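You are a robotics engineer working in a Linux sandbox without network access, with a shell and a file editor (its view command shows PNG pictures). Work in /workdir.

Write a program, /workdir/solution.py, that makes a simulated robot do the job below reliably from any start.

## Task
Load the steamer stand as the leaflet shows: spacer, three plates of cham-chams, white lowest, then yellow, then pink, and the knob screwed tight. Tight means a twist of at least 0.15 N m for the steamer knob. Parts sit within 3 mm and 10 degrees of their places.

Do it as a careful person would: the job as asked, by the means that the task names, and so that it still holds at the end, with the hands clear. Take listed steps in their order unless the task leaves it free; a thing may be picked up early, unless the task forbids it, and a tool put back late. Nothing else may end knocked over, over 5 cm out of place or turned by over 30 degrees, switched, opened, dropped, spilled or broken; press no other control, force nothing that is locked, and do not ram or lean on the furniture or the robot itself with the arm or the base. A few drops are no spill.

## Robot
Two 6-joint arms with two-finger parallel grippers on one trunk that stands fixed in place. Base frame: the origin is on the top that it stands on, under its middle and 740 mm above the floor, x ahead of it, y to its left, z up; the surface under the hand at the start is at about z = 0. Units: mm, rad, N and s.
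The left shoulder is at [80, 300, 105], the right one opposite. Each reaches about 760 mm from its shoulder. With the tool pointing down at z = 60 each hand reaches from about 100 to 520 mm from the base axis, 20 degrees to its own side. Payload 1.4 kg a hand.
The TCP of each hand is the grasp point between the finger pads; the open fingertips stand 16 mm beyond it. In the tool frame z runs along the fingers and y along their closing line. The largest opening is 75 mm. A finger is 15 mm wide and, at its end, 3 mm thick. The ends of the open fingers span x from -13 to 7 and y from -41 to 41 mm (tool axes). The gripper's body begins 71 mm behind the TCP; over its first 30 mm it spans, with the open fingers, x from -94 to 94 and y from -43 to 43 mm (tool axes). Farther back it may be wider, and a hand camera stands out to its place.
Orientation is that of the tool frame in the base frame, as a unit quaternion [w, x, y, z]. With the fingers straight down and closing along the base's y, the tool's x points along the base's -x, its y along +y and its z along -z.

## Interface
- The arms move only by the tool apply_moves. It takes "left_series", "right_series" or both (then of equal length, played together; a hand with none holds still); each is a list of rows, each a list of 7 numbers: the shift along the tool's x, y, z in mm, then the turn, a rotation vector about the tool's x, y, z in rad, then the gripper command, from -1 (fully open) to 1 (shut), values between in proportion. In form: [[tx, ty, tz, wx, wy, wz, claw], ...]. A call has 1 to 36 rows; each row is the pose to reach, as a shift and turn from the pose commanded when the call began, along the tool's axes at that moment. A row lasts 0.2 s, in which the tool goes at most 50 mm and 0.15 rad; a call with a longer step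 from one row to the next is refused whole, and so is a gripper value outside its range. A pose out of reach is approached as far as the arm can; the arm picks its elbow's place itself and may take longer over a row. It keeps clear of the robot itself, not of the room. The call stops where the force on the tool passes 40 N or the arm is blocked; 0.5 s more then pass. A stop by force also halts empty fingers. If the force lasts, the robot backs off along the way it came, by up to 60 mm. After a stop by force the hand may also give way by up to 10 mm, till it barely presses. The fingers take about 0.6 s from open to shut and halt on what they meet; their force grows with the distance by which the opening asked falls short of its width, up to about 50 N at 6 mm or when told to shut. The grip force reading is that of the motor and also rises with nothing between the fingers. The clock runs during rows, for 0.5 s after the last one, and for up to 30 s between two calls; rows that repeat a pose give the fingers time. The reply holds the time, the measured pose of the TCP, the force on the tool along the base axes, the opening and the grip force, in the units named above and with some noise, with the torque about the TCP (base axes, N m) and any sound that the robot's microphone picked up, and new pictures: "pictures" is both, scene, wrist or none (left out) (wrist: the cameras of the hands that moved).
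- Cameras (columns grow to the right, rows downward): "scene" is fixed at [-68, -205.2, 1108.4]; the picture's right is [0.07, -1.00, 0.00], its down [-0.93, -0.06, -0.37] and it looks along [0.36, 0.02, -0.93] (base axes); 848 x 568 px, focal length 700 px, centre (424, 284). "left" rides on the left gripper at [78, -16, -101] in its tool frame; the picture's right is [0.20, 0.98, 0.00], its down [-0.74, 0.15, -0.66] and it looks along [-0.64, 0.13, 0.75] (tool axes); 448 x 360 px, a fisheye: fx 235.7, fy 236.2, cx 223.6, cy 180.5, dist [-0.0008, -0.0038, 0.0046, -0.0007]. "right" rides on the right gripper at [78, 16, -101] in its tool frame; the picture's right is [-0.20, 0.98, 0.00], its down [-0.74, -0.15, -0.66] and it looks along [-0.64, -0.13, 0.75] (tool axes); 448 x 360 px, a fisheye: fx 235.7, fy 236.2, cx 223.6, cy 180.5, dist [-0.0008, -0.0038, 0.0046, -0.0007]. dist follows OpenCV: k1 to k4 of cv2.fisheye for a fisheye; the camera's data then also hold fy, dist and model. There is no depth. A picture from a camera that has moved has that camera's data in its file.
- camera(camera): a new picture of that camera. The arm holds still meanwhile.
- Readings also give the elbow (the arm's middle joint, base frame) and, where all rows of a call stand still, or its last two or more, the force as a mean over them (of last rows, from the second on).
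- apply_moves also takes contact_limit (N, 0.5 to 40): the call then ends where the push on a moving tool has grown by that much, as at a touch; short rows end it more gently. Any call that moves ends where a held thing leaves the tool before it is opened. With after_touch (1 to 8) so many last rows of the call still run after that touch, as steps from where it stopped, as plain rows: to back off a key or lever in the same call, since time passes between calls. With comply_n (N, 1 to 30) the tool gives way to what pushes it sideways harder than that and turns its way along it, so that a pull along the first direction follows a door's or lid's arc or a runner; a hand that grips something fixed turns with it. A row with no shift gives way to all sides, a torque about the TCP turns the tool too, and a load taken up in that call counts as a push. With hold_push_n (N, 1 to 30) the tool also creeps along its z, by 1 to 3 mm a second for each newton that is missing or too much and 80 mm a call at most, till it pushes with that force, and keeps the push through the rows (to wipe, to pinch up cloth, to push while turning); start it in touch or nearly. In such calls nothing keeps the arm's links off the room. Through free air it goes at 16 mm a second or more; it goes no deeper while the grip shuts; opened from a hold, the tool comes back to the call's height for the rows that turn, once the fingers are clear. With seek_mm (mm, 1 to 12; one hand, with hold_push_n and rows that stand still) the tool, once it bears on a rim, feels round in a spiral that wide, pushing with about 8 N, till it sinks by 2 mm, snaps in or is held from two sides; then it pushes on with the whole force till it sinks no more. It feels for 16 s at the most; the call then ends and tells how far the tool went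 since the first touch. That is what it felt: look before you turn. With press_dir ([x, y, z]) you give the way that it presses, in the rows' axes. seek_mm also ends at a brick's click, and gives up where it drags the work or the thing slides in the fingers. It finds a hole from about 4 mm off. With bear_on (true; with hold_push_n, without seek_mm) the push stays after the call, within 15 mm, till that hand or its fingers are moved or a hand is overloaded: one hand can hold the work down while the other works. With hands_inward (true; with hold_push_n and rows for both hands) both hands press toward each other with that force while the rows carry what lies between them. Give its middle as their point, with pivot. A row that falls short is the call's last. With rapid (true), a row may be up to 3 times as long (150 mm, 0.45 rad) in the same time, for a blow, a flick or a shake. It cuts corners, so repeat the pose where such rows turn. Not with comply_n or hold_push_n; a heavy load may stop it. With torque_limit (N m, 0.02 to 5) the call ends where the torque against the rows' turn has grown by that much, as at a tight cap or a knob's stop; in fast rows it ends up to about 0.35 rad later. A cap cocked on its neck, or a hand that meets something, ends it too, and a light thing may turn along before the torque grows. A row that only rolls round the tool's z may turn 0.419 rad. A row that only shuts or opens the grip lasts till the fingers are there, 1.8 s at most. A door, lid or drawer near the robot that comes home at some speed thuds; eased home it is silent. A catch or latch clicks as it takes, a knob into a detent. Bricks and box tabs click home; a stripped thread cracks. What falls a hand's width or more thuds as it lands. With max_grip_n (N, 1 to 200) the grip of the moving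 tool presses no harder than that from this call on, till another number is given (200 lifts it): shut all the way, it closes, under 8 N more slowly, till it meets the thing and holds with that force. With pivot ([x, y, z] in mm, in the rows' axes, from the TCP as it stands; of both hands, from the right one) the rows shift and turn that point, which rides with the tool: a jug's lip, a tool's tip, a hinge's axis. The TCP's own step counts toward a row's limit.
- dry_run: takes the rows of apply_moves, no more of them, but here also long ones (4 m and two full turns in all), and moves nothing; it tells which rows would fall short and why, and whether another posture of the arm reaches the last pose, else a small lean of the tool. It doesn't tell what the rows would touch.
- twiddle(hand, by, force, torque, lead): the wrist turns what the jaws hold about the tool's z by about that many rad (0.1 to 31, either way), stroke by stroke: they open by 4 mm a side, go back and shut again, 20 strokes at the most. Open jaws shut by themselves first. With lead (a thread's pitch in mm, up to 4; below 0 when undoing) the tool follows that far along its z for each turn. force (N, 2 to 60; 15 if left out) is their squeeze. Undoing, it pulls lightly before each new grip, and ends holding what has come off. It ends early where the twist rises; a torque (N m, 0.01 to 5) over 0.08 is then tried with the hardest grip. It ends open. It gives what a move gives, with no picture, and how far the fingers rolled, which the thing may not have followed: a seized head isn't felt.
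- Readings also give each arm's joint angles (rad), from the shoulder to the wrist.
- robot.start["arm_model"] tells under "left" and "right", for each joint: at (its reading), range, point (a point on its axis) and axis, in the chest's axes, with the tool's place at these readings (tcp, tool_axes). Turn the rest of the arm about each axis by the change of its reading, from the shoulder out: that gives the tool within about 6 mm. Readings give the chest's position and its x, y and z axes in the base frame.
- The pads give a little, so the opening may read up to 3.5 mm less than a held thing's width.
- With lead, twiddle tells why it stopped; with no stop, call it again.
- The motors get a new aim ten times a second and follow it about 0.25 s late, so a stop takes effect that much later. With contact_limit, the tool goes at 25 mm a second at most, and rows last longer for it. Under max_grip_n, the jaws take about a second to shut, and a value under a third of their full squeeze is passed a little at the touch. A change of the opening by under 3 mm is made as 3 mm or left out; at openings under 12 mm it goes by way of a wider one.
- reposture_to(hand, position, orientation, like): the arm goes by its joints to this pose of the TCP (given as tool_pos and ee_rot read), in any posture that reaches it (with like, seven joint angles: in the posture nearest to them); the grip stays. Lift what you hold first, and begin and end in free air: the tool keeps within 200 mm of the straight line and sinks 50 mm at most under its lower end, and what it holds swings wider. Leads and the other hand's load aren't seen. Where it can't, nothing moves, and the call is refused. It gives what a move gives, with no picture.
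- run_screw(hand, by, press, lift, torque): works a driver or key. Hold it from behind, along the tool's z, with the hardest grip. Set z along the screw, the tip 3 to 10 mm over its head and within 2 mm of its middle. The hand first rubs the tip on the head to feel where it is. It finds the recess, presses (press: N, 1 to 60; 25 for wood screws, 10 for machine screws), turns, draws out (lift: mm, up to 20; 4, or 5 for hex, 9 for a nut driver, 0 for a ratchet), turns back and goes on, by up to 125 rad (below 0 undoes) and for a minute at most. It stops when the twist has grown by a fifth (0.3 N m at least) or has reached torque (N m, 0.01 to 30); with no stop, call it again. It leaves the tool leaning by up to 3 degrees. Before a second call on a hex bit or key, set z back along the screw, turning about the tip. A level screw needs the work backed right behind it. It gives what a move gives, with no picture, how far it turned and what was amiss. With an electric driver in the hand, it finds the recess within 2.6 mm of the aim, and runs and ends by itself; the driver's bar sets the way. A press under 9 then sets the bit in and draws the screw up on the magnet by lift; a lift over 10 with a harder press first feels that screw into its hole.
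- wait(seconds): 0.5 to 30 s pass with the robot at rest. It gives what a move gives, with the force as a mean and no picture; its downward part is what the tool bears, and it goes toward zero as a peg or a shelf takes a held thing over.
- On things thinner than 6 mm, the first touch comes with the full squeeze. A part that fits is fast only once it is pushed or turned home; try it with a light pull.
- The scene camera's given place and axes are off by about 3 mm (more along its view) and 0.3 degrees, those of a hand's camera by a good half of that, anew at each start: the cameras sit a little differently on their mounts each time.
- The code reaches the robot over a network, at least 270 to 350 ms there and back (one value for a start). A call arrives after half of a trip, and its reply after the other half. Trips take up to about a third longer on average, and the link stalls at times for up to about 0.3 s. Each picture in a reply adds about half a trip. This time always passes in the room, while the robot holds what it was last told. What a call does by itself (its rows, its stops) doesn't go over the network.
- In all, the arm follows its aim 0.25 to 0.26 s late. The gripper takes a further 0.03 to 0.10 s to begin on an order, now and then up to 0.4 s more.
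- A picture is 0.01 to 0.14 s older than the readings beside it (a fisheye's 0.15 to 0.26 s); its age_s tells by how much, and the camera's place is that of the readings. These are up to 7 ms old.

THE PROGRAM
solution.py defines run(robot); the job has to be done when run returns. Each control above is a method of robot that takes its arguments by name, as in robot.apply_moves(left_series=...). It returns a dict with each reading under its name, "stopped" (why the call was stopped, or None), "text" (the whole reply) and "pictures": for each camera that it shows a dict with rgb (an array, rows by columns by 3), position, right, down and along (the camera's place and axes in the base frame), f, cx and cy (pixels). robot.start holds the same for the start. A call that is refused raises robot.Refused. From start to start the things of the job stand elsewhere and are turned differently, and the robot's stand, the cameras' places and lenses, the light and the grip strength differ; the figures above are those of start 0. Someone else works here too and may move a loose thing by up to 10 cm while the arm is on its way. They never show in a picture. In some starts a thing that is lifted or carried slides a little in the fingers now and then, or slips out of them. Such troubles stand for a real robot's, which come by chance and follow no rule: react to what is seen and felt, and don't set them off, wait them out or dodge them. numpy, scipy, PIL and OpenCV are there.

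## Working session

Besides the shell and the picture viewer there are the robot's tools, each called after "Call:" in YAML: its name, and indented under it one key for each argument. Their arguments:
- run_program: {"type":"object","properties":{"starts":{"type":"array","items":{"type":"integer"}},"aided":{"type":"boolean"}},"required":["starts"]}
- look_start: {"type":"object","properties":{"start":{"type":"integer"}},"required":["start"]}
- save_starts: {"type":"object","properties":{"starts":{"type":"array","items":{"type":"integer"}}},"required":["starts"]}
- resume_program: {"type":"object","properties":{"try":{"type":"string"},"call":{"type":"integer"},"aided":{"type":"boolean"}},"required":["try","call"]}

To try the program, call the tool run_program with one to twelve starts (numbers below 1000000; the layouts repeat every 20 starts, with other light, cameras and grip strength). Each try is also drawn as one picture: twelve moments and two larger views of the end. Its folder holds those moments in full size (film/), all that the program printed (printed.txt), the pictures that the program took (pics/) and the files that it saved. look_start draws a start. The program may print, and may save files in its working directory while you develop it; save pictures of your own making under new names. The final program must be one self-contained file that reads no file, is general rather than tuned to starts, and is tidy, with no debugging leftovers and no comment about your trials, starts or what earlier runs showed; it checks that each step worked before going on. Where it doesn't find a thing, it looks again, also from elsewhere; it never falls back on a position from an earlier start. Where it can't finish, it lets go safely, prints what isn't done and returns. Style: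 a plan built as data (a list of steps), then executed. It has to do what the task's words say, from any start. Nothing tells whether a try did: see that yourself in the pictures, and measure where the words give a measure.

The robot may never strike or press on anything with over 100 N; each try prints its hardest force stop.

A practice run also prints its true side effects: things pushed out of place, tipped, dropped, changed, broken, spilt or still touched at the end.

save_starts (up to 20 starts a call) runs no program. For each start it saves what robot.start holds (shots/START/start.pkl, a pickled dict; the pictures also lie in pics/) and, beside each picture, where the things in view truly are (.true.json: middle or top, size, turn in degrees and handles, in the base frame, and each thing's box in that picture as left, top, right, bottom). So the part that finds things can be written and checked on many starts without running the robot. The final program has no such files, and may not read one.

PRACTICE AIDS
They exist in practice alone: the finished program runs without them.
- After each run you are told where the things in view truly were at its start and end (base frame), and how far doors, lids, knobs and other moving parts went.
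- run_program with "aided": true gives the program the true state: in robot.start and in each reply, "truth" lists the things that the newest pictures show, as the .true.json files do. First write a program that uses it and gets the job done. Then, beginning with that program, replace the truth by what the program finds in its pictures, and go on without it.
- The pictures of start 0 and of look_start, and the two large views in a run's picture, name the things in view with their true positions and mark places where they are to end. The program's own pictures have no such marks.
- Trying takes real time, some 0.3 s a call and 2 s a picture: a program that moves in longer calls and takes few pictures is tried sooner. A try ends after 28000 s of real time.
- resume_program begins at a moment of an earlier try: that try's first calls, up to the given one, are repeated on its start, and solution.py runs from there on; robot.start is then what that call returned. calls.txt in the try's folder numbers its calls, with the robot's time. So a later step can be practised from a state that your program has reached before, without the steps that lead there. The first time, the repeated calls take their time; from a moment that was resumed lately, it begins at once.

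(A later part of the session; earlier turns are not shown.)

```bash
cd /workdir/dev; cat src/c_arm.py; cat dbg.py d1.py
```

```text
# ---------------------------------------------------------------- an arm

# How an arm differs from its readings: joint zeros, shift and tilt of its foot, shift and turn of its
# camera, and the flex per N m of the four joints that bear weight. What is usual, and how far it strays.
ZERO, FOOT_SHIFT, FOOT_TILT, EYE_SHIFT, EYE_TURN, FLEX = (
    slice(a, b) for a, b in ((0, 6), (6, 9), (9, 11), (11, 14), (14, 17), (17, 21)))
USUAL = np.r_[np.zeros(6), 0, 0, -2, rad([0, -0.9]), np.zeros(6), rad([0.065, 0.1, 0.3, 0.5])]
STRAY = np.r_[rad([0.7, 0.7, 0.9, 3, 2, 4]), 15, 10, 6, rad([0.3, 0.4]), 1.5, 1.5, 1.5, rad([0.15] * 3),
              rad([0.02, 0.06, 0.12, 0.2])]
SWING_PLAY, WRIST_PLAY, DEAD_BAND = rad(0.125), rad(0.07), rad(0.45)
MASS = {"plate": 0.1, "stand": 0.3}
WIDEST, TRAVEL_FLOOR, TRAVEL_GAP = 75.0, 36.0, 10.0
FOLDED = rad([0, -38, -5, 78, 0, 0])
JOINT_REACH = np.array([400, 350, 300, 200, 170, 110.0])
STIFFNESS = np.array([80, 80, 80, 10, 10, 10.0])
FRICTION, FRICTION_PER_TORQUE, LEAD_GAIN = rad([0.28, 0.12, 0.08, 0.14, 0.16, 0.16]), rad(0.025), 2.5


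def camera_of(picture):
    u, _, vt = np.linalg.svd(np.array([picture["right"], picture["down"], picture["along"]], float).T)
    return pose(picture["position"], u @ vt)


def eased(count):
    """Shares of a way that start and end gently."""
    t = np.arange(1, count + 1) / count
    return t - 0.12 * np.sin(2 * math.pi * t)


class Arm:
    """Moves one arm. Poses and joint angles are the true ones, as far as the calibration knows them."""

    def __init__(self, robot, side, room):
        self.robot, self.side, self.room = robot, side, room
        self.errors = USUAL.copy()
        self.held, self.hold = None, None
        self.width, self.squeeze = WIDEST, 200
        self.rng = np.random.default_rng(0)
        self.note(robot.start)
        self.aim, self.swing = self.read, self.motors[0]
        self.first_motors, self.parked, self.barred = self.motors, False, []
        self.told_eye = inverse(self.read) @ camera_of(robot.start["pictures"][side])

    # -- from readings to the truth and back

    def note(self, reply):
        w, x, y, z = reply[f"{self.side}_ee_rot"]
        self.reply, self.opening = reply, reply[f"{self.side}_opening"]
        self.read = pose(reply[f"{self.side}_tool_pos"], Rotation.from_quat([x, y, z, w]).as_matrix())
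        self.motors = joints_for(pose(FOOT[self.side]), self.read)

    @property
    def foot(self):
        return pose(FOOT[self.side] + self.errors[FOOT_SHIFT], rot([*self.errors[FOOT_TILT], 0]))

    @property
    def eye(self):
        return nudged(self.told_eye, np.r_[self.errors[EYE_SHIFT], self.errors[EYE_TURN]])

    @property
    def load(self):
        return MASS.get(self.held.kind, 0.02) if self.held else 0.0

    @property
    def state(self):
        return self.motors, np.clip(self.swing - self.motors[0], -SWING_PLAY, SWING_PLAY), self.load

    def give(self, q, load):
        """By how much the links lie beyond the motors' readings, and the torques that cause it."""
        torques = gravity_torques(q, load)
        give = np.zeros_like(q) + self.errors[ZERO]
        give[..., 1:5] += self.errors[FLEX] * torques[..., 1:5]
        give[..., 3:5] += WRIST_PLAY * np.tanh(torques[..., 3:5] / 0.05)
        return give, torques

    def joints(self, motors, slack, load):
        give, torques = self.give(motors + self.errors[ZERO], load)
        return motors + give + np.multiply.outer(slack, np.eye(6)[0]), torques

    @property
    def q(self):
        return self.joints(*self.state)[0]

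    @property
    def T(self):
        return chain(self.foot, self.q)[0]

    def reach(self, T):
        return joints_for(self.foot, T)

    def leeway(self, q):
        """How far the joints are from their limits; negative where they can't get there."""
        zero = self.errors[ZERO]
        least = np.minimum(q - LOWEST - np.maximum(zero, 0), HIGHEST + np.minimum(zero + 0.02, zero) - q)
        return np.nan_to_num(np.minimum(least, HIGHEST + 0.03 - q).min(-1), nan=-1.0)

    # -- keeping clear

    def clearance(self, q, opening=None, skip=(), floor=0.0, cargo=None):
        """The least gap to the room, -99 where out of reach. Gaps to what the robot forbids itself count less."""
        q, opening = np.atleast_2d(q), opening or self.width or self.opening
        free, valid = np.full(len(q), -99.0), self.leeway(q) > 0
        if not valid.any():
            return free
        spheres = hand_spheres(self.side, opening)
        if cargo:
            shape = cargo[0].spheres()
            spheres = np.vstack([spheres, np.c_[carry(cargo[1], shape[:, :3]), shape[:, 3]]])
        points, radii, _ = arm_spheres(self.foot, q[valid], spheres)
        own = self.own_clearance(q[valid], spheres)
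        free[valid] = np.minimum(self.room.clearance(points, radii, (*skip, self.held), floor),
                                 np.where(own > 1, 2 + own / 4, own - 1))
        return free

    def own_clearance(self, q, spheres):
        """How far the arm is from where the robot, going by its readings, stops to keep clear of itself."""
        other = next(side for side in FOOT if side != self.side)
        points, radii, places = arm_spheres(pose(FOOT[self.side]), q - self.errors[ZERO], spheres)
        hand, sizes, large = points[:, :len(spheres)], spheres[:, 3] - 12 * (spheres[:, 0] > 25), radii > 12
        gaps = [from_segment(hand, places[:, 1:2], places[:, 2:3]) - sizes - 45, from_foot(hand, self.side) - sizes - 5,
                from_foot(points, other) - radii - 35]
        gaps += [norm(points[:, large] - centre, axis=-1) - radii[large] - size - 20
                 for centre, size in zip(*arm_spheres(pose(FOOT[other]), FOLDED, hand_spheres(other, WIDEST))[:2]) if size > 16]
        gaps += [norm((q[:, None] - refused) * JOINT_REACH, axis=-1) - 30 for refused in self.barred]
        return np.hstack(gaps).min(1)

    def travel_clearance(self, q):
        return self.clearance(q, floor=TRAVEL_FLOOR, cargo=self.held and (self.held, self.hold))

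    def route(self, goal):
        """Joint angles to pass through on a clear way to the goal (a lazy road map)."""
        start = self.q
        start = np.where(self.leeway(start) > 0, start, self.inside(start))
        ends = self.travel_clearance(np.array([start, goal]))
        for count in (0, 120, 400):
            share = np.clip(self.rng.uniform(-0.8, 1.8, (count, 1)) + self.rng.normal(0, 0.25, (count, 6)), 0, 1)
            lift = self.rng.random((count, 1)) * (self.rng.random((count, 6)) * [1, -0.9, -0.9, 1, 0, 0]
                                                  - [0.5, 0, -0.2, 0.5, 0, 0])
            nodes = self.inside(start + share * (goal - start) + lift * (1 + count / 400))
            nodes = np.vstack([start, goal, nodes[self.travel_clearance(nodes) > TRAVEL_GAP + 3]])
            lengths = norm((nodes[:, None] - nodes) * JOINT_REACH, axis=-1) + 30
            passed = set()
            for _ in range(300):
                before = dijkstra(lengths, indices=1, return_predecessors=True)[1]
                if before[0] < 0:
                    break
                way = [0]
                while way[-1] != 1:
                    way.append(before[way[-1]])
                for a, b in zip(way, way[1:]):
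                    if (a, b) not in passed:
                        t = np.linspace(0, 1, 2 + int(lengths[a, b] / 12))
                        q = nodes[a] + t[:, None] * (nodes[b] - nodes[a])
                        from_ends = norm((q[:, None] - nodes[:2]) * JOINT_REACH, axis=-1)
                        needed = np.minimum((ends - 1.5 + 0.1 * from_ends).min(1), TRAVEL_GAP)
                        if (self.travel_clearance(q) < needed).any():
                            lengths[a, b] = lengths[b, a] = 0
                            break
                        passed.add((a, b))
                else:
                    return nodes[way]
        raise Setback(f"no clear way for the {self.side} arm")

    def inside(self, q):
        zero = self.errors[ZERO]
        return np.clip(q, LOWEST + np.maximum(zero, 0) + 0.005, HIGHEST + np.minimum(zero, 0.03) - 0.005)

    # -- moving

    def send(self, path, push=0.0, **options):
        """Play true joint angles, a row each, pushing down with `push` N. Tells whether they were played out.
        The command leads each joint by what friction and play take up."""
        path = np.array(path)
        give, torques = self.give(path, self.load)
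        bands = FRICTION + FRICTION_PER_TORQUE * np.abs(torques)
        lead, leads = -self.state[1] * np.eye(6)[0], []
        for step, band in zip(np.diff(path, axis=0, prepend=self.q[None]), bands):
            lead = np.clip(lead + LEAD_GAIN * step, -band, band)
            leads.append(lead)
        tools, places, axes = chain(self.foot, path)
        flex = levers(tools[:, :3, 3], places, axes) * (np.reshape(push, (-1, 1)) - 9.81 * self.load) / STIFFNESS
        return self.send_aims(chain(pose(FOOT[self.side]), path - give + leads + flex)[0], **options)

    def send_aims(self, aims, **options):
        steps, last, self.parked = [], self.aim, False
        for aim in aims:
            step = difference(aim, last)
            count = 1 + int(max(norm(step[:3]) / 48, norm(step[3:]) / 0.145))
            steps += [nudged(last, step * (k + 1) / count) for k in range(count)]
            last = aim
        for first in range(0, len(steps), 36):
            part = np.array(steps[first:first + 36])
            claw = np.full(len(part), max(1 - 2 * self.width / WIDEST, -1))
            rows = np.c_[difference(inverse(self.aim) @ part, np.eye(4)), claw].tolist()
            reply = self.robot.apply_moves(**{f"{self.side}_series": rows}, max_grip_n=self.squeeze, **options)
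            self.note(reply)
            self.aim = part[-1]
            if reply["stopped"] or "out of reach" in reply["text"]:
                self.take_stock()
                self.barred += [self.q] * (not reply["stopped"])
                return False
            for swing in joints_for(pose(FOOT[self.side]), part)[:, 0]:
                self.swing = np.clip(self.swing, swing - SWING_PLAY - DEAD_BAND, swing + SWING_PLAY + DEAD_BAND)
            self.swing = self.motors[0] + self.state[1]
        return True

    def take_stock(self):
        """After a move that was cut short, make the commanded pose the one where the hand is."""
        self.aim = self.read
        try:
            self.note(self.robot.reposture_to(hand=self.side, position=self.reply[f"{self.side}_tool_pos"],
                                              orientation=self.reply[f"{self.side}_ee_rot"]))
        except self.robot.Refused:
            pass
        self.swing = self.motors[0] + self.state[1]

    def travel(self, T):
        self.travel_to(self.reach(T))

    def travel_to(self, goal):
        """Go to these joint angles; where the robot refuses one way, by another."""
        for _ in range(4):
            if self.leeway(goal) < 0 or any(norm((goal - q) * JOINT_REACH) < 30 for q in self.barred):
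                raise Setback(f"a pose is out of the {self.side} arm's reach")
            way, path, refusals = self.route(goal), [], len(self.barred)
            for a, b in zip(way, way[1:]):
                tools = chain(self.foot, a + np.linspace(0, 1, 9)[:, None] * (b - a))[0]
                steps = norm(difference(tools[1:], tools[:-1]).reshape(-1, 2, 3), axis=2) / (27, 0.082)
                path += list(a + eased(2 + int(8 * steps.max()))[:, None] * (b - a))
            if self.send(path):
                return
            if len(self.barred) == refusals:
                break
        raise Setback(f"the {self.side} arm was held up on its way")

    def park(self):
        if not self.parked:
            self.travel_to(FOLDED)
            self.parked = True

    def line(self, start, end, step):
        change = difference(end, start)
        count = 1 + int(max(norm(change[:3]), norm(change[3:]) * 150) / step)
        return self.reach(nudged(start, change * eased(count)[:, None]))

    def slide(self, T, step=8.0, start=None, **options):
        """Go straight to T, by about `step` mm a row."""
        path = self.line(self.T if start is None else start, T, step)
        if np.isnan(path).any():
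            raise Setback(f"a straight move is out of the {self.side} arm's reach")
        return self.send(path, **options)

    def settle(self, T, within, tries):
        """Nudge the hand until it is truly at T. Returns the shift that is left."""
        goal = aim = self.reach(T)
        for attempt in range(tries + 1):
            miss = difference(T, self.T)
            if attempt == tries or np.isnan(goal).any() or norm(miss * [1, 1, 0.6, 30, 30, 20]) < within:
                return miss[:3]
            aim = aim + 0.15 * (goal - self.q)
            self.send([aim])

    def grip(self, width, squeeze=None, rows=2):
        """Set the opening (mm); with 0 the fingers shut on what is there with `squeeze` N."""
        self.width, self.squeeze = width, squeeze or self.squeeze
        self.send_aims([self.aim] * rows)
        return self.opening

    def look(self):
        self.send_aims([self.aim], pictures="wrist")
        picture = self.reply["pictures"][self.side]
        axes = camera_of(picture)[:3, :3] @ self.told_eye[:3, :3].T
        self.motors = joints_for(pose(FOOT[self.side]), pose(self.read[:3, 3], axes))
        if self.held:
            self.held.T = self.T @ self.hold
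        return View(picture, self)


# ---------------------------------------------------------------- calibration

Sighting = namedtuple("Sighting", "arm state mark seen weight height period")


class Calibration:
    """Fits both arms' errors and the landmarks' places to all sightings so far."""

    def __init__(self, arms):
        self.arms, self.sightings = arms, []

    def add(self, view, mark, T, spread, height, period):
        """`view` showed something at T, with that covariance, which sits `height` above the landmark."""
        spread = spread + np.diag(np.r_[0.3, 0.3, 0.3, rad([0.15, 0.15, 0.15])]**2)
        weight = np.linalg.cholesky(np.linalg.inv(spread)).T
        self.sightings.append(Sighting(view.arm, view.state, mark, inverse(view.T) @ T, weight, height, period))

    @staticmethod
    def slopes(arm, states, seen=None):
        """Where poses in the arm's camera (else its tool) lie, and how that changes with each error."""
        q, torques = arm.joints(*map(np.array, zip(*states)))
        tool, places, axes = chain(arm.foot, q)
        T = tool if seen is None else tool @ arm.eye @ seen

        def turning(about, points):
            moved = np.cross(about, T[:, None, :3, 3] - points)
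            return np.swapaxes(np.concatenate(np.broadcast_arrays(moved, about), -1), 1, 2)

        J = np.zeros((len(q), 6, len(USUAL)))
        J[..., ZERO] = turning(axes, places)
        J[..., FLEX] = J[..., 1:5] * torques[:, None, 1:5]
        J[:, :3, FOOT_SHIFT] = np.eye(3)
        J[..., FOOT_TILT] = turning(np.eye(3)[:2], places[:, :1])
        if seen is not None:
            J[:, :3, EYE_SHIFT] = tool[:, :3, :3]
            J[..., EYE_TURN] = turning(np.swapaxes(tool[:, :3, :3], 1, 2), (tool @ arm.eye)[:, None, :3, 3])
        return T, J

    def priors(self, arm):
        """Errors are near the usual, and small in the tool's place where the arm began."""
        T, J = self.slopes(arm, [(arm.first_motors, 0.0, 0.0)])
        off = T[0, :3, 3] - chain(pose(FOOT[arm.side]), arm.first_motors)[0][:3, 3]
        return np.r_[(arm.errors - USUAL) / STRAY, off / 2.5], np.vstack([np.diag(1 / STRAY), J[0, :3] / 2.5])

    def misses(self, arm, sightings, tolerance):
        """The weighted misses of an arm's sightings, and their slopes by its errors and the landmark's place."""
        _, states, marks, seen, weight, heights, periods = zip(*sightings)
        T, J = self.slopes(arm, states, np.array(seen))
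        places = np.array([mark.place for mark in marks])
        yaws = yaw_of(T) - wrap(yaw_of(T) - places[:, 3], np.array(periods))
        miss = np.array(weight) @ difference(T, upright(places[:, :3] + np.outer(heights, UP), yaws))[..., None]
        trust = 1 / np.sqrt(1 + (norm(miss, axis=1, keepdims=True) / tolerance)**2)
        J = np.concatenate([J, np.tile(-np.eye(6)[:, [0, 1, 2, 5]], (len(J), 1, 1))], -1)
        return trust * miss, trust * np.array(weight) @ J

    def solve(self, tolerances=(30, 4, 4)):
        n, marks = len(USUAL), list(dict.fromkeys(sighting.mark for sighting in self.sightings))
        column = {arm: np.arange(n) + n * k for k, arm in enumerate(self.arms)}
        column |= {mark: np.arange(4) + n * len(self.arms) + 4 * k for k, mark in enumerate(marks)}
        size = n * len(self.arms) + 4 * len(marks)
        for tolerance in tolerances:
            normal, pull = 1e-6 * np.eye(size), np.zeros(size)
            for mark in marks:
                k = column[mark][2]
                normal[k, k], pull[k] = mark.doubt**-2, (mark.height - mark.place[2]) / mark.doubt**2
            for arm in self.arms:
                miss, J = self.priors(arm)
                normal[np.ix_(column[arm], column[arm])] += J.T @ J
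                pull[column[arm]] -= J.T @ miss
                if sightings := [sighting for sighting in self.sightings if sighting.arm is arm]:
                    miss, J = self.misses(arm, sightings, tolerance)
                    columns = np.array([np.r_[column[arm], column[sighting.mark]] for sighting in sightings])
                    np.add.at(normal, (columns[:, :, None], columns[:, None]), np.swapaxes(J, 1, 2) @ J)
                    np.add.at(pull, columns, -(J * miss).sum(1))
            step = np.linalg.solve(normal, pull)
            for arm in self.arms:
                arm.errors += step[column[arm]]
            for mark in marks:
                mark.place += step[column[mark]]
import pickle,time
np.set_printoptions(suppress=True,precision=2,linewidth=200)
VIEWS=[]; TAG=['']
def keep(v,tag,**kw):
    a=v.arm; VIEWS.append(dict(tag=tag,pic=v.lens,side=a.side,state=v.state,opening=a.opening,errors=a.errors.copy(),told_eye=a.told_eye,truth=a.reply.get('truth'),first=a.first_motors,time=a.reply['time'],
        held=a.held and (a.held.kind,a.held.colour,a.hold),things=[(t.kind,t.colour,t.T.copy(),t.seat) for t in a.room.things],**kw)); return v
_look=Arm.look
def _keeping(self):
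    import sys; f=sys._getframe(1); names=[]
    while f and len(names)<2:
        if f.f_code.co_name not in ('look','look_from','tour','sweep','<lambda>','<listcomp>'): names.append(f.f_code.co_name)
        f=f.f_back
    return keep(_look(self),TAG[0] or '/'.join(names))
Arm.look=_keeping
def dump(): pickle.dump(VIEWS,open('views.pkl','wb'))
def extra(r): return [x for x in r['text'].split('\n') if not x.startswith(('left_','right_','chest','time','left joints','right joints','truth','pictures'))]
def say(a,tag,T=None):
    r=a.reply; print('%-10s'%tag,'t%.0f'%r['time'],'at',a.T[:3,3],'' if T is None else difference(a.T,T)*[1,1,1,57,57,57],'F',r.get(a.side+'_mean force',r[a.side+'_wrist_force']),'Tz',r[a.side+'_ft_torque'][2],'op',a.opening,r[a.side+'_gripper_force'],*extra(r))
KIND={'steamer stand':('stand',84),'spacer sleeve':('spacer',12),'steamer plate':('plate',20),'steamer knob':('knob',16)}
def from_truth(t):
    k,h=KIND.get(t['name'],('sweet',0)); return Thing(k,upright(np.array(t['centre'])-h*UP,rad(t['yaw'])),t['name'].split()[0] if k=='sweet' else None)
def truth(a,name,near=None):
    return [(t['centre'],t['yaw'],t.get('tilt')) for t in a.reply.get('truth',[]) if name in t['name'] and (near is None or gap(t['centre'],near)<70)]
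class Saver(pickle.Pickler):
    def persistent_id(s,o): return o.__name__ if isinstance(o,type) and globals().get(o.__name__) is o and o.__module__==Room.__module__ else None
class Loader(pickle.Unpickler):
    def persistent_load(s,n): return globals()[n]
import sys,functools,builtins,io,traceback
RESUME=None; STOP=None
LOG=open('log.txt','w')
def log(*a): builtins.print(*a,file=LOG,flush=True)
JOB=[]
def print(*a):
    builtins.print(*a); log('!!',JOB and stamp(JOB[0]),*a)
    if JOB: save(JOB[0],'fail%d.pkl'%JOB[0].room.arms[0].robot.n)
class Counting:
    def __init__(s,r,n=0): s.r=r; s.n=n; s.start=r.start; s.Refused=r.Refused; s.time=0
    def __getattr__(s,k):
        f=getattr(s.r,k)
        def g(**kw):
            s.n+=1; r=f(**kw); s.time=r.get('time',0)
            if r.get('stopped') or any(w in r['text'] for w in('sound','heard','out of reach')): log('   [%d]'%s.n,*[x[:260] for x in extra(r)])
            return r
        return g
def near_truth(a,thing,p=None):
    p=thing.at if p is None else p; c=[t for t in a.reply.get('truth',[]) if (t['name'] in KIND or 'cham' in t['name']) and from_truth(t).kind==thing.kind and from_truth(t).colour==thing.colour]
    if not c: return ''
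    t=min(c,key=lambda t:norm(from_truth(t).at-p)); return 'TRUE %s y%d t%d'%(from_truth(t).at,t['yaw'],t.get('tilt',0))
def describe(m):
    T=m.goal@m.grasp; P=m.thing.T@m.grasp; f=lambda T:'h%.0f t%.0f b%.0f'%(np.degrees(wrap(math.atan2(-T[0,1],T[1,1])-bearing(m.arm,T[:3,3]))),np.degrees(math.asin(-T[2,0])),np.degrees(math.asin(T[2,1])))
    return '%s %s%s at %s %s %s -> %s %s w%d cost %.1f%s'%(m.arm.side,m.thing,' askew'*bool(m.thing.askew),m.thing.at.round(),(m.thing.votes-m.thing.votes.max()).round() if m.thing.kind=='sweet' else '',f(P),m.goal[:3,3].round(),f(T),m.width,m.cost,' RELAY'*m.relay)
def hook(cls,name,before=None,after=None):
    f=getattr(cls,name)
    @functools.wraps(f)
    def g(s,*a,**k):
        x=before and before(s,*a); r=f(s,*a,**k); after and after(s,x,r,*a); return r
    setattr(cls,name,g)
def stamp(s): r=s.room.arms[0].robot; return '[%d v%d t%d]'%(r.n,len(VIEWS),r.time)
hook(Hands,'take',lambda s,m:log(stamp(s),'take',describe(m)),lambda s,x,r,m:log('   opening',m.arm.opening,m.arm.reply[m.arm.side+'_gripper_force']))
hook(Hands,'inspect',lambda s,a:a.hold.copy(),lambda s,h,r,a:log('   v%d in hand'%(len(VIEWS)-1),(difference(a.hold,h)*[1,1,1,57,57,57]).round(1),a.opening,'est',(a.T@a.hold)[:3,3].round(),near_truth(a,a.held)))
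hook(Hands,'come_down',None,lambda s,x,r,a,T:log('   down',r.round(1)))
hook(Hands,'put_aside',None,lambda s,x,r,m:log('   v%d put'%(len(VIEWS)-1),m.thing.at.round(1),m.thing.votes.round(),near_truth(m.arm,m.thing)))
hook(Job,'sight_stack',None,lambda s,x,r,a:log(stamp(s),'stack',s.stand.at.round(1),'y%.0f'%np.degrees(yaw_of(s.stand.T)),near_truth(a,s.room.top or s.stand)))
_h=Job.height
def _height(a): z=_h(a); log('   height %.1f yaw %.0f'%(z,np.degrees(yaw_of(a.T@a.hold)))); return z
Job.height=staticmethod(_height)
hook(Scout,'confirm',lambda s,t:log(stamp(s),'confirm',t,t.at.round()),lambda s,x,r,t:r or log('   refuted'))
hook(Hands,'tow',lambda s,p,a,T,d:log(stamp(s),'tow',p.at.round(),d.round()))
def _look2(s,x,v,a):
    if sys._getframe(2).f_code.co_name=='screw': k=s.room.one('knob'); log('   v%d knob %.1f stand'%(len(VIEWS)-1,k.seat[2,3]),s.room.one('stand').at.round(1),'y%.1f'%np.degrees(yaw_of(s.room.top.T)),'hand',a.T[:3,3].round(1),s.room.top in v.seen,near_truth(a,s.room.top))
hook(Eyes,'look',None,_look2)
hook(Planner,'strokes',None,lambda s,x,r,k:log('   strokes',r[0].side,'tilt %.0f'%np.degrees(math.asin(-r[1][2,0])),np.degrees(r[2:]).round()))
def save(job,name):
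    R=job.room.arms[0].robot; keep_=[(a,a.reply,getattr(a,'cut_short',None)) for a in job.room.arms]; views=getattr(job,'views',[]); job.views=[]
    for a in job.room.arms: a.robot=None; a.reply={k:v for k,v in a.reply.items() if k!='pictures'}; a.cut_short=None
    try:
        with open(name,'wb') as f: Saver(f).dump(job)
    finally:
        job.views=views
        for a,r,c in keep_: a.robot,a.reply,a.cut_short=R,r,c
def pocket_truth(job):
    for r in VIEWS[-1:]:
        T=r['truth'] or []; P=[t for t in T if 'plate' in t['name'] and gap(t['centre'],job.stand.at)<30]
        if P:
            p=max(P,key=lambda t:t['centre'][2]); F=inverse(from_truth(p).T)
            for t in T:
                if 'cham' in t['name'] and gap(t['centre'],p['centre'])<90 and t['centre'][2]>p['centre'][2]-20:
                    X=F@from_truth(t).T; k=gap(POCKETS[:,:3,3],X[:3,3]).argmin(); D=inverse(POCKETS[k])@X; log('   pocket',k,D[:3,3].round(1),'y%.0f t%d'%(np.degrees(wrap(yaw_of(D),math.pi)),t.get('tilt',0)),'BAD'*bool(norm(D[:2,3])>2.7 or abs(wrap(t.get('tilt',0),180))>8))
def run(robot):
    robot=Counting(robot); first=0
    if RESUME:
        folder,first,robot.n=RESUME; job=Loader(open('/workdir/runs/%s/state%d.pkl'%(folder,first),'rb')).load()
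        for a in job.room.arms: a.robot=robot
        for t in job.room.things: t.plain_sights=getattr(t,"plain_sights",2)
        job.room.found_at=getattr(job.room,'found_at',[t.at for t in job.room.things])
    else:
        room=Room(); room.arms=[Arm(robot,side,room) for side in FOOT]; job=Job(room,Eyes(room))
    JOB.append(job)
    for a in job.room.arms: a.barred=getattr(a,'barred',[])
    try:
        for k,step in list(enumerate(PLAN))[first:STOP]:
            log('==',k,stamp(job),step.what); save(job,'state%d.pkl'%k); perform(job,step,(Setback,robot.Refused))
            if step.action is Job.fill: pocket_truth(job)
        log('== end',stamp(job),'cpu',round(time.process_time())); save(job,'state%d.pkl'%(k+1))
    except Stuck as e: print('STUCK',e)
    except Exception: print(traceback.format_exc()[-900:])
    finally: dump()
```

```bash
cd /workdir/dev; cat src/d_view.py; cat off.py; cat t85.py; cat sumr.sh
```

```text
# ---------------------------------------------------------------- pictures

FINGER = np.array([(8, -1, 17), (-8, -1, 17), (8, 4, 17), (9, 7, -5), (9, 30, -50), (9, 0, -55),
                   (-90, 1, -48), (-90, 30, -48)], float)


def blur(image, sigma):
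    return cv2.GaussianBlur(image, (0, 0), sigma)


class View:
    """A picture from a hand's camera, and where it was taken from."""

    def __init__(self, picture, arm):
        self.lens, self.arm, self.state = picture, arm, arm.state
        self.rgb = picture["rgb"].astype("float32")
        self.soft = blur(self.rgb, 0.6)
        self.logs = np.log(self.soft + 10)
        smooth = np.log(blur(self.rgb, 1.0) + 6)
        self.green = smooth[..., 1] - np.maximum(smooth[..., 0], (smooth[..., 0] + smooth[..., 2]) / 2)
        self.tints = np.dstack([self.logs[..., 1], 2 * self.green])
        self.warm = np.where(self.soft[..., 0] < 248, self.logs @ np.float32([3, -1, -2]), -1.2)
        bright = np.log(self.rgb.mean(2) + 8)
        self.specks = blur(bright, 1.8) - blur(bright, 0.8)
        self.rough = np.hypot(*np.gradient(blur(bright, 0.8)))
        self.seen = {}
        self.update()
        self.free = self.past_the_robot(arm.opening)
        greens = self.green[(self.free > 0) & (self.green > 0.22)]
        self.table = np.clip((self.green - 0.42 * (np.median(greens) if greens.size else 0.4)) / 0.1 + 0.5, 0, 1)

    def update(self):
        """Take up the newest calibration."""
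        self.tool = chain(self.arm.foot, self.arm.joints(*self.state)[0])[0]
        self.T = self.tool @ self.arm.eye
        self.at = self.T[:3, 3]

    def place(self, thing):
        """Where this picture showed the thing; None if it didn't."""
        return self.T @ self.seen[thing] if thing in self.seen else None

    def past_the_robot(self, opening):
        """A mask of the pixels in which no part of the robot stands."""
        rows, columns = np.indices(self.green.shape)
        free = (np.hypot(columns - self.lens["cx"], rows - self.lens["cy"]) < 245).astype("uint8")
        parts = [(FINGER + (0, opening / 2, 0)) * (1, sign, 1) for sign in (1, -1)]
        parts.append(grid((-90, 9), (-opening / 2 - 32, opening / 2 + 32), (-46, -140)))
        share = np.linspace(0, 1, 8)[:, None, None, None]
        for part in parts:
            self.hide(free, carry(self.tool, (part[:, None] * share + part * (1 - share)).reshape(-1, 3)))
        for foot in (*FOOT.values(), np.zeros(3)):
            self.hide(free, turned((42, 0), (42, 70), (42, 140)) + foot * (1, 1, 0))
        return cv2.erode(free, np.ones((5, 5), "uint8"), borderValue=0)

    def hide(self, mask, points):
        ahead = unit(points - self.at) @ self.T[:3, 2] > 0.1
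        if ahead.sum() > 2:
            cv2.fillConvexPoly(mask, cv2.convexHull(np.round(self.project(points[ahead])).astype("int32")), 0)

    def without(self, things, before=None):
        """The same view with the things masked out, or only those parts that may hide the point `before`."""
        view = copy.copy(self)
        view.free = self.free.copy()
        for part in (part for thing in things for part in thing.parts()):
            middle = part.mean(0)
            if before is None or part[:, 2].min() > before[2] or (
                    part[:, 2].max() > before[2] and gap(middle, self.at) < gap(before, self.at)):
                self.hide(view.free, part + 1.5 * unit(part - middle))
        return view

    def unmasked(self):
        view = copy.copy(self)
        view.free = np.ones_like(self.free)
        return view

    def bend(self, angle):
        k, square = self.lens["dist"], angle**2
        return 1 + square * (k[0] + square * (k[1] + square * (k[2] + square * k[3])))

    def project(self, points):
        X, lens = (points - self.at) @ self.T[:3, :3], self.lens
        out = np.hypot(X[..., 0], X[..., 1]) + 1e-9
        angle = np.minimum(np.arctan2(out, X[..., 2]), 1.5)
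        return (lens["cx"], lens["cy"]) + X[..., :2] * (angle * self.bend(angle) / out)[..., None] * (lens["f"], lens["fy"])

    def rays(self, uv):
        lens = self.lens
        offset = (uv - (lens["cx"], lens["cy"])) / (lens["f"], lens["fy"])
        angle = norm(offset, axis=-1, keepdims=True)
        angle = angle / self.bend(angle)
        return np.concatenate([unit(offset) * np.sin(angle), np.cos(angle)], -1) @ self.T[:3, :3].T

    def on_level(self, uv, height):
        rays = self.rays(uv)
        return self.at + rays * (height - self.at[2]) / np.minimum(rays[..., 2:], -1e-3)

    def pick(self, image, uv, order=1):
        if image.ndim == 3:
            return np.stack([self.pick(image[..., k], uv, order) for k in range(image.shape[2])], -1)
        return ndimage.map_coordinates(image, [uv[..., 1], uv[..., 0]], order=order, mode="nearest")

    def shows(self, uv):
        return self.pick(self.free, uv, 0) > 0

    def overhead(self, points, steepest=25):
        """The pixels of points on the table, and which of them show from at least that many degrees above."""
        uv = self.project(points)
        return uv, self.shows(uv) & (unit(self.at - points)[..., 2] > math.sin(rad(steepest)))

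    def across(self, points, along, outward):
        """The pixels of points on a contour, and its normals in the picture."""
        uv = self.project(points)
        normal = unit((self.project(points + 0.1 * along) - uv)[:, ::-1] * (1, -1))
        return uv, normal * np.sign(((self.project(points + 0.1 * outward) - uv) * normal).sum(1))[:, None]

    def edges(self, image, uv, normal, width, sign):
        """The steepest rise (sign 1), fall (-1) or change of colour (0) within `width` px along each normal."""
        steps = np.arange(-width - 1, width + 1.1, 0.5)
        profile = self.pick(image, uv[:, None] + normal[:, None] * steps[:, None])
        slope = profile[:, 3:-1] - profile[:, 1:-3]
        slope = sign * slope if sign else (slope * unit(profile[:, -1:] - profile[:, :1])).sum(2)
        best, row = slope[:, 1:-1].argmax(1) + 1, np.arange(len(uv))
        a, b, c = (slope[row, best + k] for k in (-1, 0, 1))
        found = uv + normal * (steps[best + 2] + 0.25 * np.clip((a - c) / np.minimum(a - 2 * b + c, -1e-9), -2, 2))[:, None]
        return found, b * ((b >= a) & (b >= c) & self.shows(found))

    def spots(self, uv, width):
        """The darkest speck within `width` px of each pixel."""
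        steps = np.arange(-width, width + 0.01, 0.125)
        around = grid(steps, steps)
        depth = self.pick(self.specks, uv[:, None] + around, 3)
        best = around[depth.argmax(1)]
        return uv + best, depth.max(1) * (np.abs(best).max(1) < width - 0.1) * self.shows(uv)


class Fit:
    """A pose fitted to features, each a point of the thing that should lie on a line in the picture."""

    def __init__(self, T, features, view, widths, guess, stray, swell=0.3, noise=0.5):
        """features(view, T, width) gives named groups of (points, normals, pixels, 1 on an outline else 0).
        The fit starts at T. `stray` is how far the guess may be off, `swell` how far outlines may (px)."""
        firmness, swell = np.diag(np.r_[stray, swell]**-2.0), 0.0
        for width in widths:
            groups = features(view, T, width)
            X, normal, uv = (np.concatenate([group[k] for group in groups.values()]) for k in range(3))
            names = np.concatenate([[name] * len(group[0]) for name, group in groups.items()])
            outer = np.concatenate([[group[3]] * len(group[0]) for group in groups.values()])
            for _ in range(4):
                near = nudged(T, np.eye(7, 6, -1) * 1e-4)
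                misses = ((view.project(carry(near, X)) - uv) * normal).sum(-1)
                miss, J = misses[0] + swell * outer, np.c_[(misses[1:] - misses[0]).T * 1e4, outer]
                weight = 1 / (1 + (miss / max(0.5, width / 4))**2) / noise**2
                spread = np.linalg.inv(J.T @ (weight[:, None] * J) + firmness)
                step = -spread @ (J.T @ (weight * miss) + firmness @ np.r_[off_guess(T, guess), swell])
                T, swell = nudged(T, step[:6]), swell + step[6]
        self.T, self.at, self.spread, self.plain = T, T[:3, 3], spread[:6, :6], False
        self.score = np.exp(-2 * miss**2).sum() - swell**2 * firmness[6, 6]
        self.met = {name: int((np.abs(miss[np.flatnonzero(names.astype(str) == name)]) < 0.8).sum()) for name in groups}

    def turn_within(self, angle):
        self.spread[5, 5] = angle**2
        return self


def off_guess(T, guess):
    """The shift and lean of T from the guess; its turn about its own axis is left to the features."""
    return np.r_[T[:3, 3] - guess[:3, 3], np.cross(guess[:3, 2], T[:3, 2])]


def fourfold(points):
    return np.vstack([points @ spin(2, k * QUARTER).T for k in range(4)])


def level_edge(view, T, shape, image, width, sign, least, outline=0):
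    """Features on an edge that runs level in the thing's own frame."""
    X, outward = shape
    uv, normal = view.across(carry(T, X), np.cross(UP, outward) @ T[:3, :3].T, outward @ T[:3, :3].T)
    found, strength = view.edges(image, uv, normal, width, sign)
    keep = strength > least
    return X[keep], normal[keep], found[keep], outline


def silhouette(view, T, cloud, count, image, width, least):
    """Features on the outline of a convex cloud."""
    X, uv, normal = outline(view, T, cloud, count)
    found, strength = view.edges(image, uv, normal, width, 0)
    keep = strength > least
    return X[keep], normal[keep], found[keep], 1


def loose(shift, height, lean, yaw=10.0):
    return np.array([shift, shift, height, lean, lean, yaw])


def outline(view, T, cloud, count):
    """Points on the silhouette of a convex cloud: in its own frame, as pixels, and the normals there."""
    uv = view.project(carry(T, cloud))
    ring = cv2.convexHull(uv.astype("float32"), returnPoints=False)[:, 0]
    ring = np.r_[ring, ring[0]]
    sides = np.diff(uv[ring], axis=0)
    run = np.r_[0, np.cumsum(norm(sides, axis=1))]
    at = (np.arange(count) + 0.5) * run[-1] / count
    X = np.column_stack([np.interp(at, run, values) for values in cloud[ring].T])
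    return X, view.project(carry(T, X)), unit(sides[np.searchsorted(run, at) - 1, ::-1] * (1, -1))
# offline helpers: rebuild views from a views.pkl
exec(open('/workdir/dev/core.py').read()); exec(open('/workdir/dev/dbg.py').read())
class FakeArm(Arm):
    def __init__(s,r,errors=None):
        s.side=r['side']; s.errors=(r['errors'] if errors is None else errors).copy(); s.told_eye=r['told_eye']; s.opening=r['opening']; s._state=r['state']; s.held=None; s.first_motors=r.get('first')
    @property
    def state(s): return s._state
def records(run): return pickle.load(open('/workdir/runs/%s/views.pkl'%run,'rb'))
def load(run,final=True,only=None):
    V=records(run); E={r['side']:r['errors'] for r in V}; out=[]
    for i,r in enumerate(V):
        if only is not None and i not in only: out.append(None); continue
        v=View(r['pic'],FakeArm(r,E[r['side']] if final else None)); v.rec=r; v.tag=r['tag']; out.append(v)
    return out
def replay(run):
    V=records(run); room=Room(); A={}
    for r in V:
        if r['side'] not in A: A[r['side']]=FakeArm(r,USUAL)
    room.arms=list(A.values()); eyes=Eyes(room)
    def views():
        for r in V:
            a=A[r['side']]; a._state=r['state']; a.opening=r['opening']; v=View(r['pic'],a); v.rec=r; v.tag=r['tag']; yield v
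    return room,eyes,views()
def all_truth(V):
    T={}
    for r in V:
        for t in r['truth'] or []: T[(t['name'],tuple(t['centre']))]=t
    return list(T.values())
def crop(v,uv,h=32,k=6,g=.8,marks=(),label=''):
    x,y=np.round(uv).astype(int); im=cv2.copyMakeBorder(v.lens['rgb'],h+200,h+200,h+200,h+200,0)[y+200:y+200+2*h,x+200:x+200+2*h]
    im=cv2.resize((255*(im/255.)**g).astype('uint8'),None,fx=k,fy=k,interpolation=cv2.INTER_CUBIC)[...,::-1].copy()
    for P,c in marks:
        for p in P: cv2.circle(im,tuple(np.round((p-(x-h,y-h)+.5)*k*8).astype(int)),10,c,-1,cv2.LINE_AA,3)
    im=im[::-1,::-1].copy(); cv2.putText(im,label,(3,14),0,.45,(0,255,255),1); return im
def sheet(ims,cols,name='a'):
    ims=[cv2.resize(i,ims[0].shape[1::-1]) for i in ims]
    while len(ims)%cols: ims.append(0*ims[0])
    cv2.imwrite('/workdir/dev/v/%s.png'%name,np.vstack([np.hstack(ims[i:i+cols]) for i in range(0,len(ims),cols)]))
import sys
def compare(room,AT):
    out=[]
    for t in room.things:
        if t.kind=='board': out.append('board %s %.0f'%(t.at[:2].round(),np.degrees(yaw_of(t.T)))); continue
        m=[x for x in AT if (x['name'] in KIND or 'cham' in x['name']) and from_truth(x).kind==t.kind and from_truth(x).colour==t.colour and gap(x['centre'],t.at)<25]
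        if not m: out.append('%s@%s?'%(t,t.at[:2].round())); continue
        x=from_truth(m[0]); d=t.at-x.at; tilt=m[0].get('tilt',0); dy=np.degrees(wrap(yaw_of(t.T)-yaw_of(x.T),math.pi if t.kind=='sweet' else QUARTER))*(t.kind not in('knob','stand'))
        if norm(d)>2.5 or abs(dy)>4 or t.kind=='sweet' and (tilt%180 or t.askew or t.roll or not t.roll_is_sure):
            out.append('%s d%s y%.0f'%(t,d.round(),dy)+(' tilt%d %s'%(tilt,'askew' if t.askew else (t.votes-t.votes.max()).round()) if t.kind=='sweet' else ''))
    return out
def load_room(run):
    d=pickle.load(open('/workdir/runs/%s/room.pkl'%run,'rb')); room=Room(); room.heights,room.to_cards,room.left_wall=d['heights'],d['to_cards'],d['wall']
    for k,c,T,v in d['things']:
        t=Thing(k,T,c); t.votes=v; room.things.append(t)
    for t in room.things:
        if t.kind!='board': room.put(t,t.T)
    return room,d
def state(run,name):
    return Loader(open('/workdir/runs/%s/%s.pkl'%(run,name if isinstance(name,str) else 'state%d'%name),'rb')).load()
def hb(arm,T): return 'h%.0f t%.0f b%.0f'%(np.degrees(wrap(math.atan2(-T[0,1],T[1,1])-bearing(arm,T[:3,3]))),np.degrees(math.asin(-T[2,0])),np.degrees(math.asin(T[2,1])))
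def upgrade(job):
    job.eyes.anywhere=getattr(job.eyes,'anywhere',True)
    for t in job.room.things: t.plate=getattr(t,'plate',None); t.hues=getattr(t,'hues',[])
    for a in job.room.arms: a.barred=[]
    return job
exec(open('/workdir/dev/t79.py').read().split("if __name__")[0])
show('036_start67','fail367'); show('036_start68','fail195')
ims=[]
for run,idx in (('036_start67',range(80,85)),('036_start68',range(46,50)),('036_start67',range(98,101))):
    R=records(run)
    for i in idx:
        v=View(R[i]['pic'],FakeArm(R[i])); th=R[i+1]['things']; top=max([t for t in th if t[0]=='plate' and t[3] is not None],key=lambda t:t[2][2,3])
        f=fit_plate(v,top[2],loose(7,7,.04))
        if not f: print(i,'no plate'); continue
        tp=[t for t in R[i]['truth'] if 'plate' in t['name'] and gap(t['centre'],f.at)<20]
        marks=[(v.project(carry(f.T,circle(80,10.2,60)[0])),(0,255,0)),(v.project(carry(f.T,DOTS)),(255,0,0))]; o=''
        for t in th:
            if t[0]=='sweet' and t[3] is not None:
                k=gap(carry(f.T,POCKETS[:,:3,3]),t[2][:3,3]).argmin(); g=fit_on_plate(v,f.T@POCKETS[k],loose(4,.4,.03,.2),f.T)
                if g: D=inverse(f.T@POCKETS[k])@g.T; o+=' k%d(%.1f %.1f) s%d'%(k,*D[:2,3],g.score); marks.append((outline(v,g.T,CLOUDS['sweet'],30)[1],(0,0,255)))
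        print(run[-2:],i,'d%d el%d'%(norm(v.at-f.at),np.degrees(math.asin(unit(v.at-f.at)[2]))),f.at.round(1),'lean',np.degrees(f.T[:2,2]).round(1),'y%.1f sd%.1f'%(np.degrees(yaw_of(f.T)),np.degrees(f.spread[5,5]**.5)),f.met,tp and (tp[0]['yaw'],tp[0].get('tilt')),o)
        ims.append(crop(v,v.project(f.at),110,2,.8,marks,str(i)))
sheet(ims,4)
#!/bin/bash
for d in /workdir/runs/$1_*; do echo "## $(basename $d) $(grep -c RELAY $d/log.txt) relays; $(tail -1 $d/log.txt | cut -c1-60)"; grep "^!!\|BAD\|heard\|stopped\|out of reach\|refuted\|tow \|confirm" $d/log.txt | grep -v "torque grew" | cut -c1-${2:-170}; done
```

```bash
cd /workdir/runs; ls | tail -40 | tr '\n' ' '; echo; for d in 0[23]*; do [ -f $d/log.txt ] && awk -v d=$d '/ take /{n++; last=$0} /left the|leaves|slipped|no longer|has left|fell/{ if (last!=prev) print d, "take#" n, substr(last,1,70), "|", substr($0,1,120); prev=last}' $d/log.txt; done
```

```text
020_start26 020_start28 020_start30 021_start25 022_start25 023_start21 023_start25 024_start22 024_start25 025_start22 025_start25 026_start25 027_start20 027_start21 027_start22 027_start23 028_start21 029_start23 030_start23 031_start23 032_start20 032_start21 032_start22 032_start32 032_start36 032_start39 033_start16 034_start21 035_start41 035_start52 035_start56 035_start59 036_start60 036_start62 036_start63 036_start64 036_start65 036_start66 036_start67 036_start68 
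027_start20 take#4 [211 v66 t626] take right white cham-cham at [ 430. -225.   10.] [  0. |    [220] stopped in row 6 (right hand): the held thing left the tool; the commanded pose is now the measured one
027_start20 take#5 [232 v70 t678] take right white cham-cham at [ 387. -354.   22.] [  0. |    [244] stopped in row 13 (right hand): the held thing left the tool; the commanded pose is now the measured one
032_start32 take#2 [110 v37 t326] take left plate at [443. 443.   0.]  h-16 t45 b0 -> [35 |    [120] stopped in row 7 (left hand): the held thing left the tool; the commanded pose is now the measured one
032_start32 take#12 [331 v81 t812] take left yellow cham-cham at [389.  79.  22.] [  0. -2 |    [338] stopped in row 6 (left hand): the held thing left the tool; the commanded pose is now the measured one
032_start32 take#13 [345 v83 t836] take left yellow cham-cham at [207. 146.  10.] [   0.   |    [353] stopped in row 8 (left hand): the held thing left the tool; the commanded pose is now the measured one
035_start56 take#20 [490 v102 t1135] take left yellow cham-cham askew at [335. 380.  88.]  |    [501] heard: thud stopped in row 11 (left hand): the held thing left the tool; the commanded pose is now the measured
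036_start62 take#7 [205 v45 t494] take right white cham-cham at [ 442. -131.   22.] [  0. |    [214] stopped in row 6 (right hand): the held thing left the tool; the commanded pose is now the measured one
036_start62 take#21 [554 v106 t1212] take left pink cham-cham at [ 337. -102.   22.] [  0. |    [566] heard: thud stopped in row 10 (left hand): the held thing left the tool; the commanded pose is now the measured
036_start63 take#11 [315 v76 t787] take left plate at [330. 279.   0.]  h8 t35 b0 -> [407. |    [325] stopped in row 6 (left hand): the held thing left the tool; the commanded pose is now the measured one
036_start63 take#21 [530 v113 t1217] take right pink cham-cham askew at [ 497. -173.   16. |    [544] stopped in row 5 (right hand): the held thing left the tool; the commanded pose is now the measured one
036_start67 take#3 [145 v43 t395] take right white cham-cham at [ 516. -253.   10.] [  0. |    [156] stopped in row 6 (right hand): the held thing left the tool; the commanded pose is now the measured one
036_start67 take#8 [239 v59 t574] take right white cham-cham at [ 455. -395.   22.] [  0. |    [249] stopped in row 6 (right hand): the held thing left the tool; the commanded pose is now the measured one
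```

```bash
cd /workdir/dev; cat t79.py; cat t71.py; grep -v "confirm\|no way\|height\|down \[" ../runs/036_start62/log.txt | cut -c1-200 | tail -12
```

```text
exec(open('/workdir/dev/off.py').read())
def show(run,name):
    job=state(run,name); room=job.room; top=room.top
    for t in room.all('sweet'):
        if t.seats and t.at[2]>top.at[2]:
            o=[]
            for s in t.seats:
                X=inverse(top.seat)@s; k=gap(POCKETS[:,:3,3],X[:3,3]).argmin(); D=inverse(POCKETS[k])@X; o.append('(%.1f %.1f %.1f y%.0f)'%(*D[:3,3],np.degrees(wrap(yaw_of(D),math.pi))))
            print(run[-2:],name,'k%d'%k,*o)
if __name__=='__main__':
  for run in ('035_start52','035_start59'):
    for k in (5,7,9): show(run,k)
  for n in ('fail463','fail488'): show('035_start56',n)
exec(open('/workdir/dev/off.py').read())
ALL=pickle.load(open('alltruth.pkl','rb'))
for run in ('032_start21','032_start36'):
  for lay,name,p in ((1,'sleeve',(145,312)),(16,'sleeve',(130,242)),(16,'cham',(173,328)),(19,'sleeve',(156,203)),(19,'cham',(142,334)),(12,'cham',(159,229)),(19,'plate',(524,828)),(19,'plate',(133,482)),(16,'plate',(129,471)),(14,'plate',(212,255))):
    job=upgrade(state(run,1)); room=job.room; room.things=[from_truth(t) for t in ALL[lay] if t['name'] in KIND or 'cham-cham' in t['name']]; room.heights*=0; room.to_cards=room.to_cards*0+300; room.left_wall=950; room.found_at=[t.at for t in room.things]
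    for t in room.things: room.put(t,t.T); t.votes[0]=50
    th=min(room.things,key=lambda t:gap(t.at,p)); a=room.arms[0]; a.opening=60; t0=time.time()
    c=job.planner.picks(a,th,GRASPS[th.kind]); m=job.planner.relay(th); s='%d %s %s n%d'%(lay,th,p,np.isfinite(c).sum())
    if m:
        s+=' %s %s w%d cost %.1f -> %s'%(m.arm.side,hb(m.arm,th.T@m.grasp),m.width,m.cost,m.goal[:2,3]); a=m.arm
        for l,w in ((0,m.opening),(45,60)): s+=' own %.0f'%a.own_clearance(a.reach(backed_off(th.T@m.grasp,l))[None],hand_spheres(a.side,w))[0]
        a.motors=a.reach(pose((330,300*np.sign(FOOT[a.side][1]),230),hand_axes(0,.4)))-a.errors[ZERO]; g=a.reach(backed_off(th.T@m.grasp,45))
        try:
            s+=' in %d'%len(a.route(g)); a.motors=g-a.give(g,0)[0]; a.held,a.hold,a.opening=th,inverse(m.grasp),m.width
            s+=' out %d'%len(a.route(a.reach(backed_off(m.goal@m.grasp,47))))
        except Setback as e: s+=' '+str(e)
    print(s,'%.1fs'%(time.time()-t0))
[505 v99 t1117] take left pink cham-cham at [ 208. -208.   10.] [  0. -27. -24. -44.] h-15 t24 b0 -> [389.  71. 128.] h38 t24 b0 w24 cost 0.9
   opening 23.7 6.0
   v100 in hand [ 0.2  0.2  0.9  2.3 -2.3 -1.1] 23.7 est [390.  74. 174.] TRUE [391.  75. 174.] y2 t0
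[531 v103 t1172] take left pink cham-cham askew at [462. -41.  11.] [0. 0. 0. 0.] h-109 t-0 b8 -> [ 338. -104.   22.] h-95 t-0 b8 w24 cost 4.4 RELAY
   opening 24.4 4.0
   v104 in hand [-0.   0.2  0.8  3.   1.6  0.4] 24.4 est [335. -97.  65.] TRUE [335. -95.  65.] y-150 t0
   v105 put [ 337.4 -102.2   22. ] [ 25. -18.  -1. -16.] TRUE [ 337. -101.   22.] y-150 t0
[554 v106 t1212] take left pink cham-cham at [ 337. -102.   22.] [  0. -43. -26. -41.] h-94 t16 b8 -> [341. 115. 128.] h-54 t16 b8 w24 cost 0.6
   opening 24.2 6.4
   [566] heard: thud stopped in row 10 (left hand): the held thing left the tool; the commanded pose is now the measured one
!! [567 v107 t1234] lay the pink cham-chams in it: the left arm was held up on its way
!! [766 v170 t1563] STUCK too many setbacks
```

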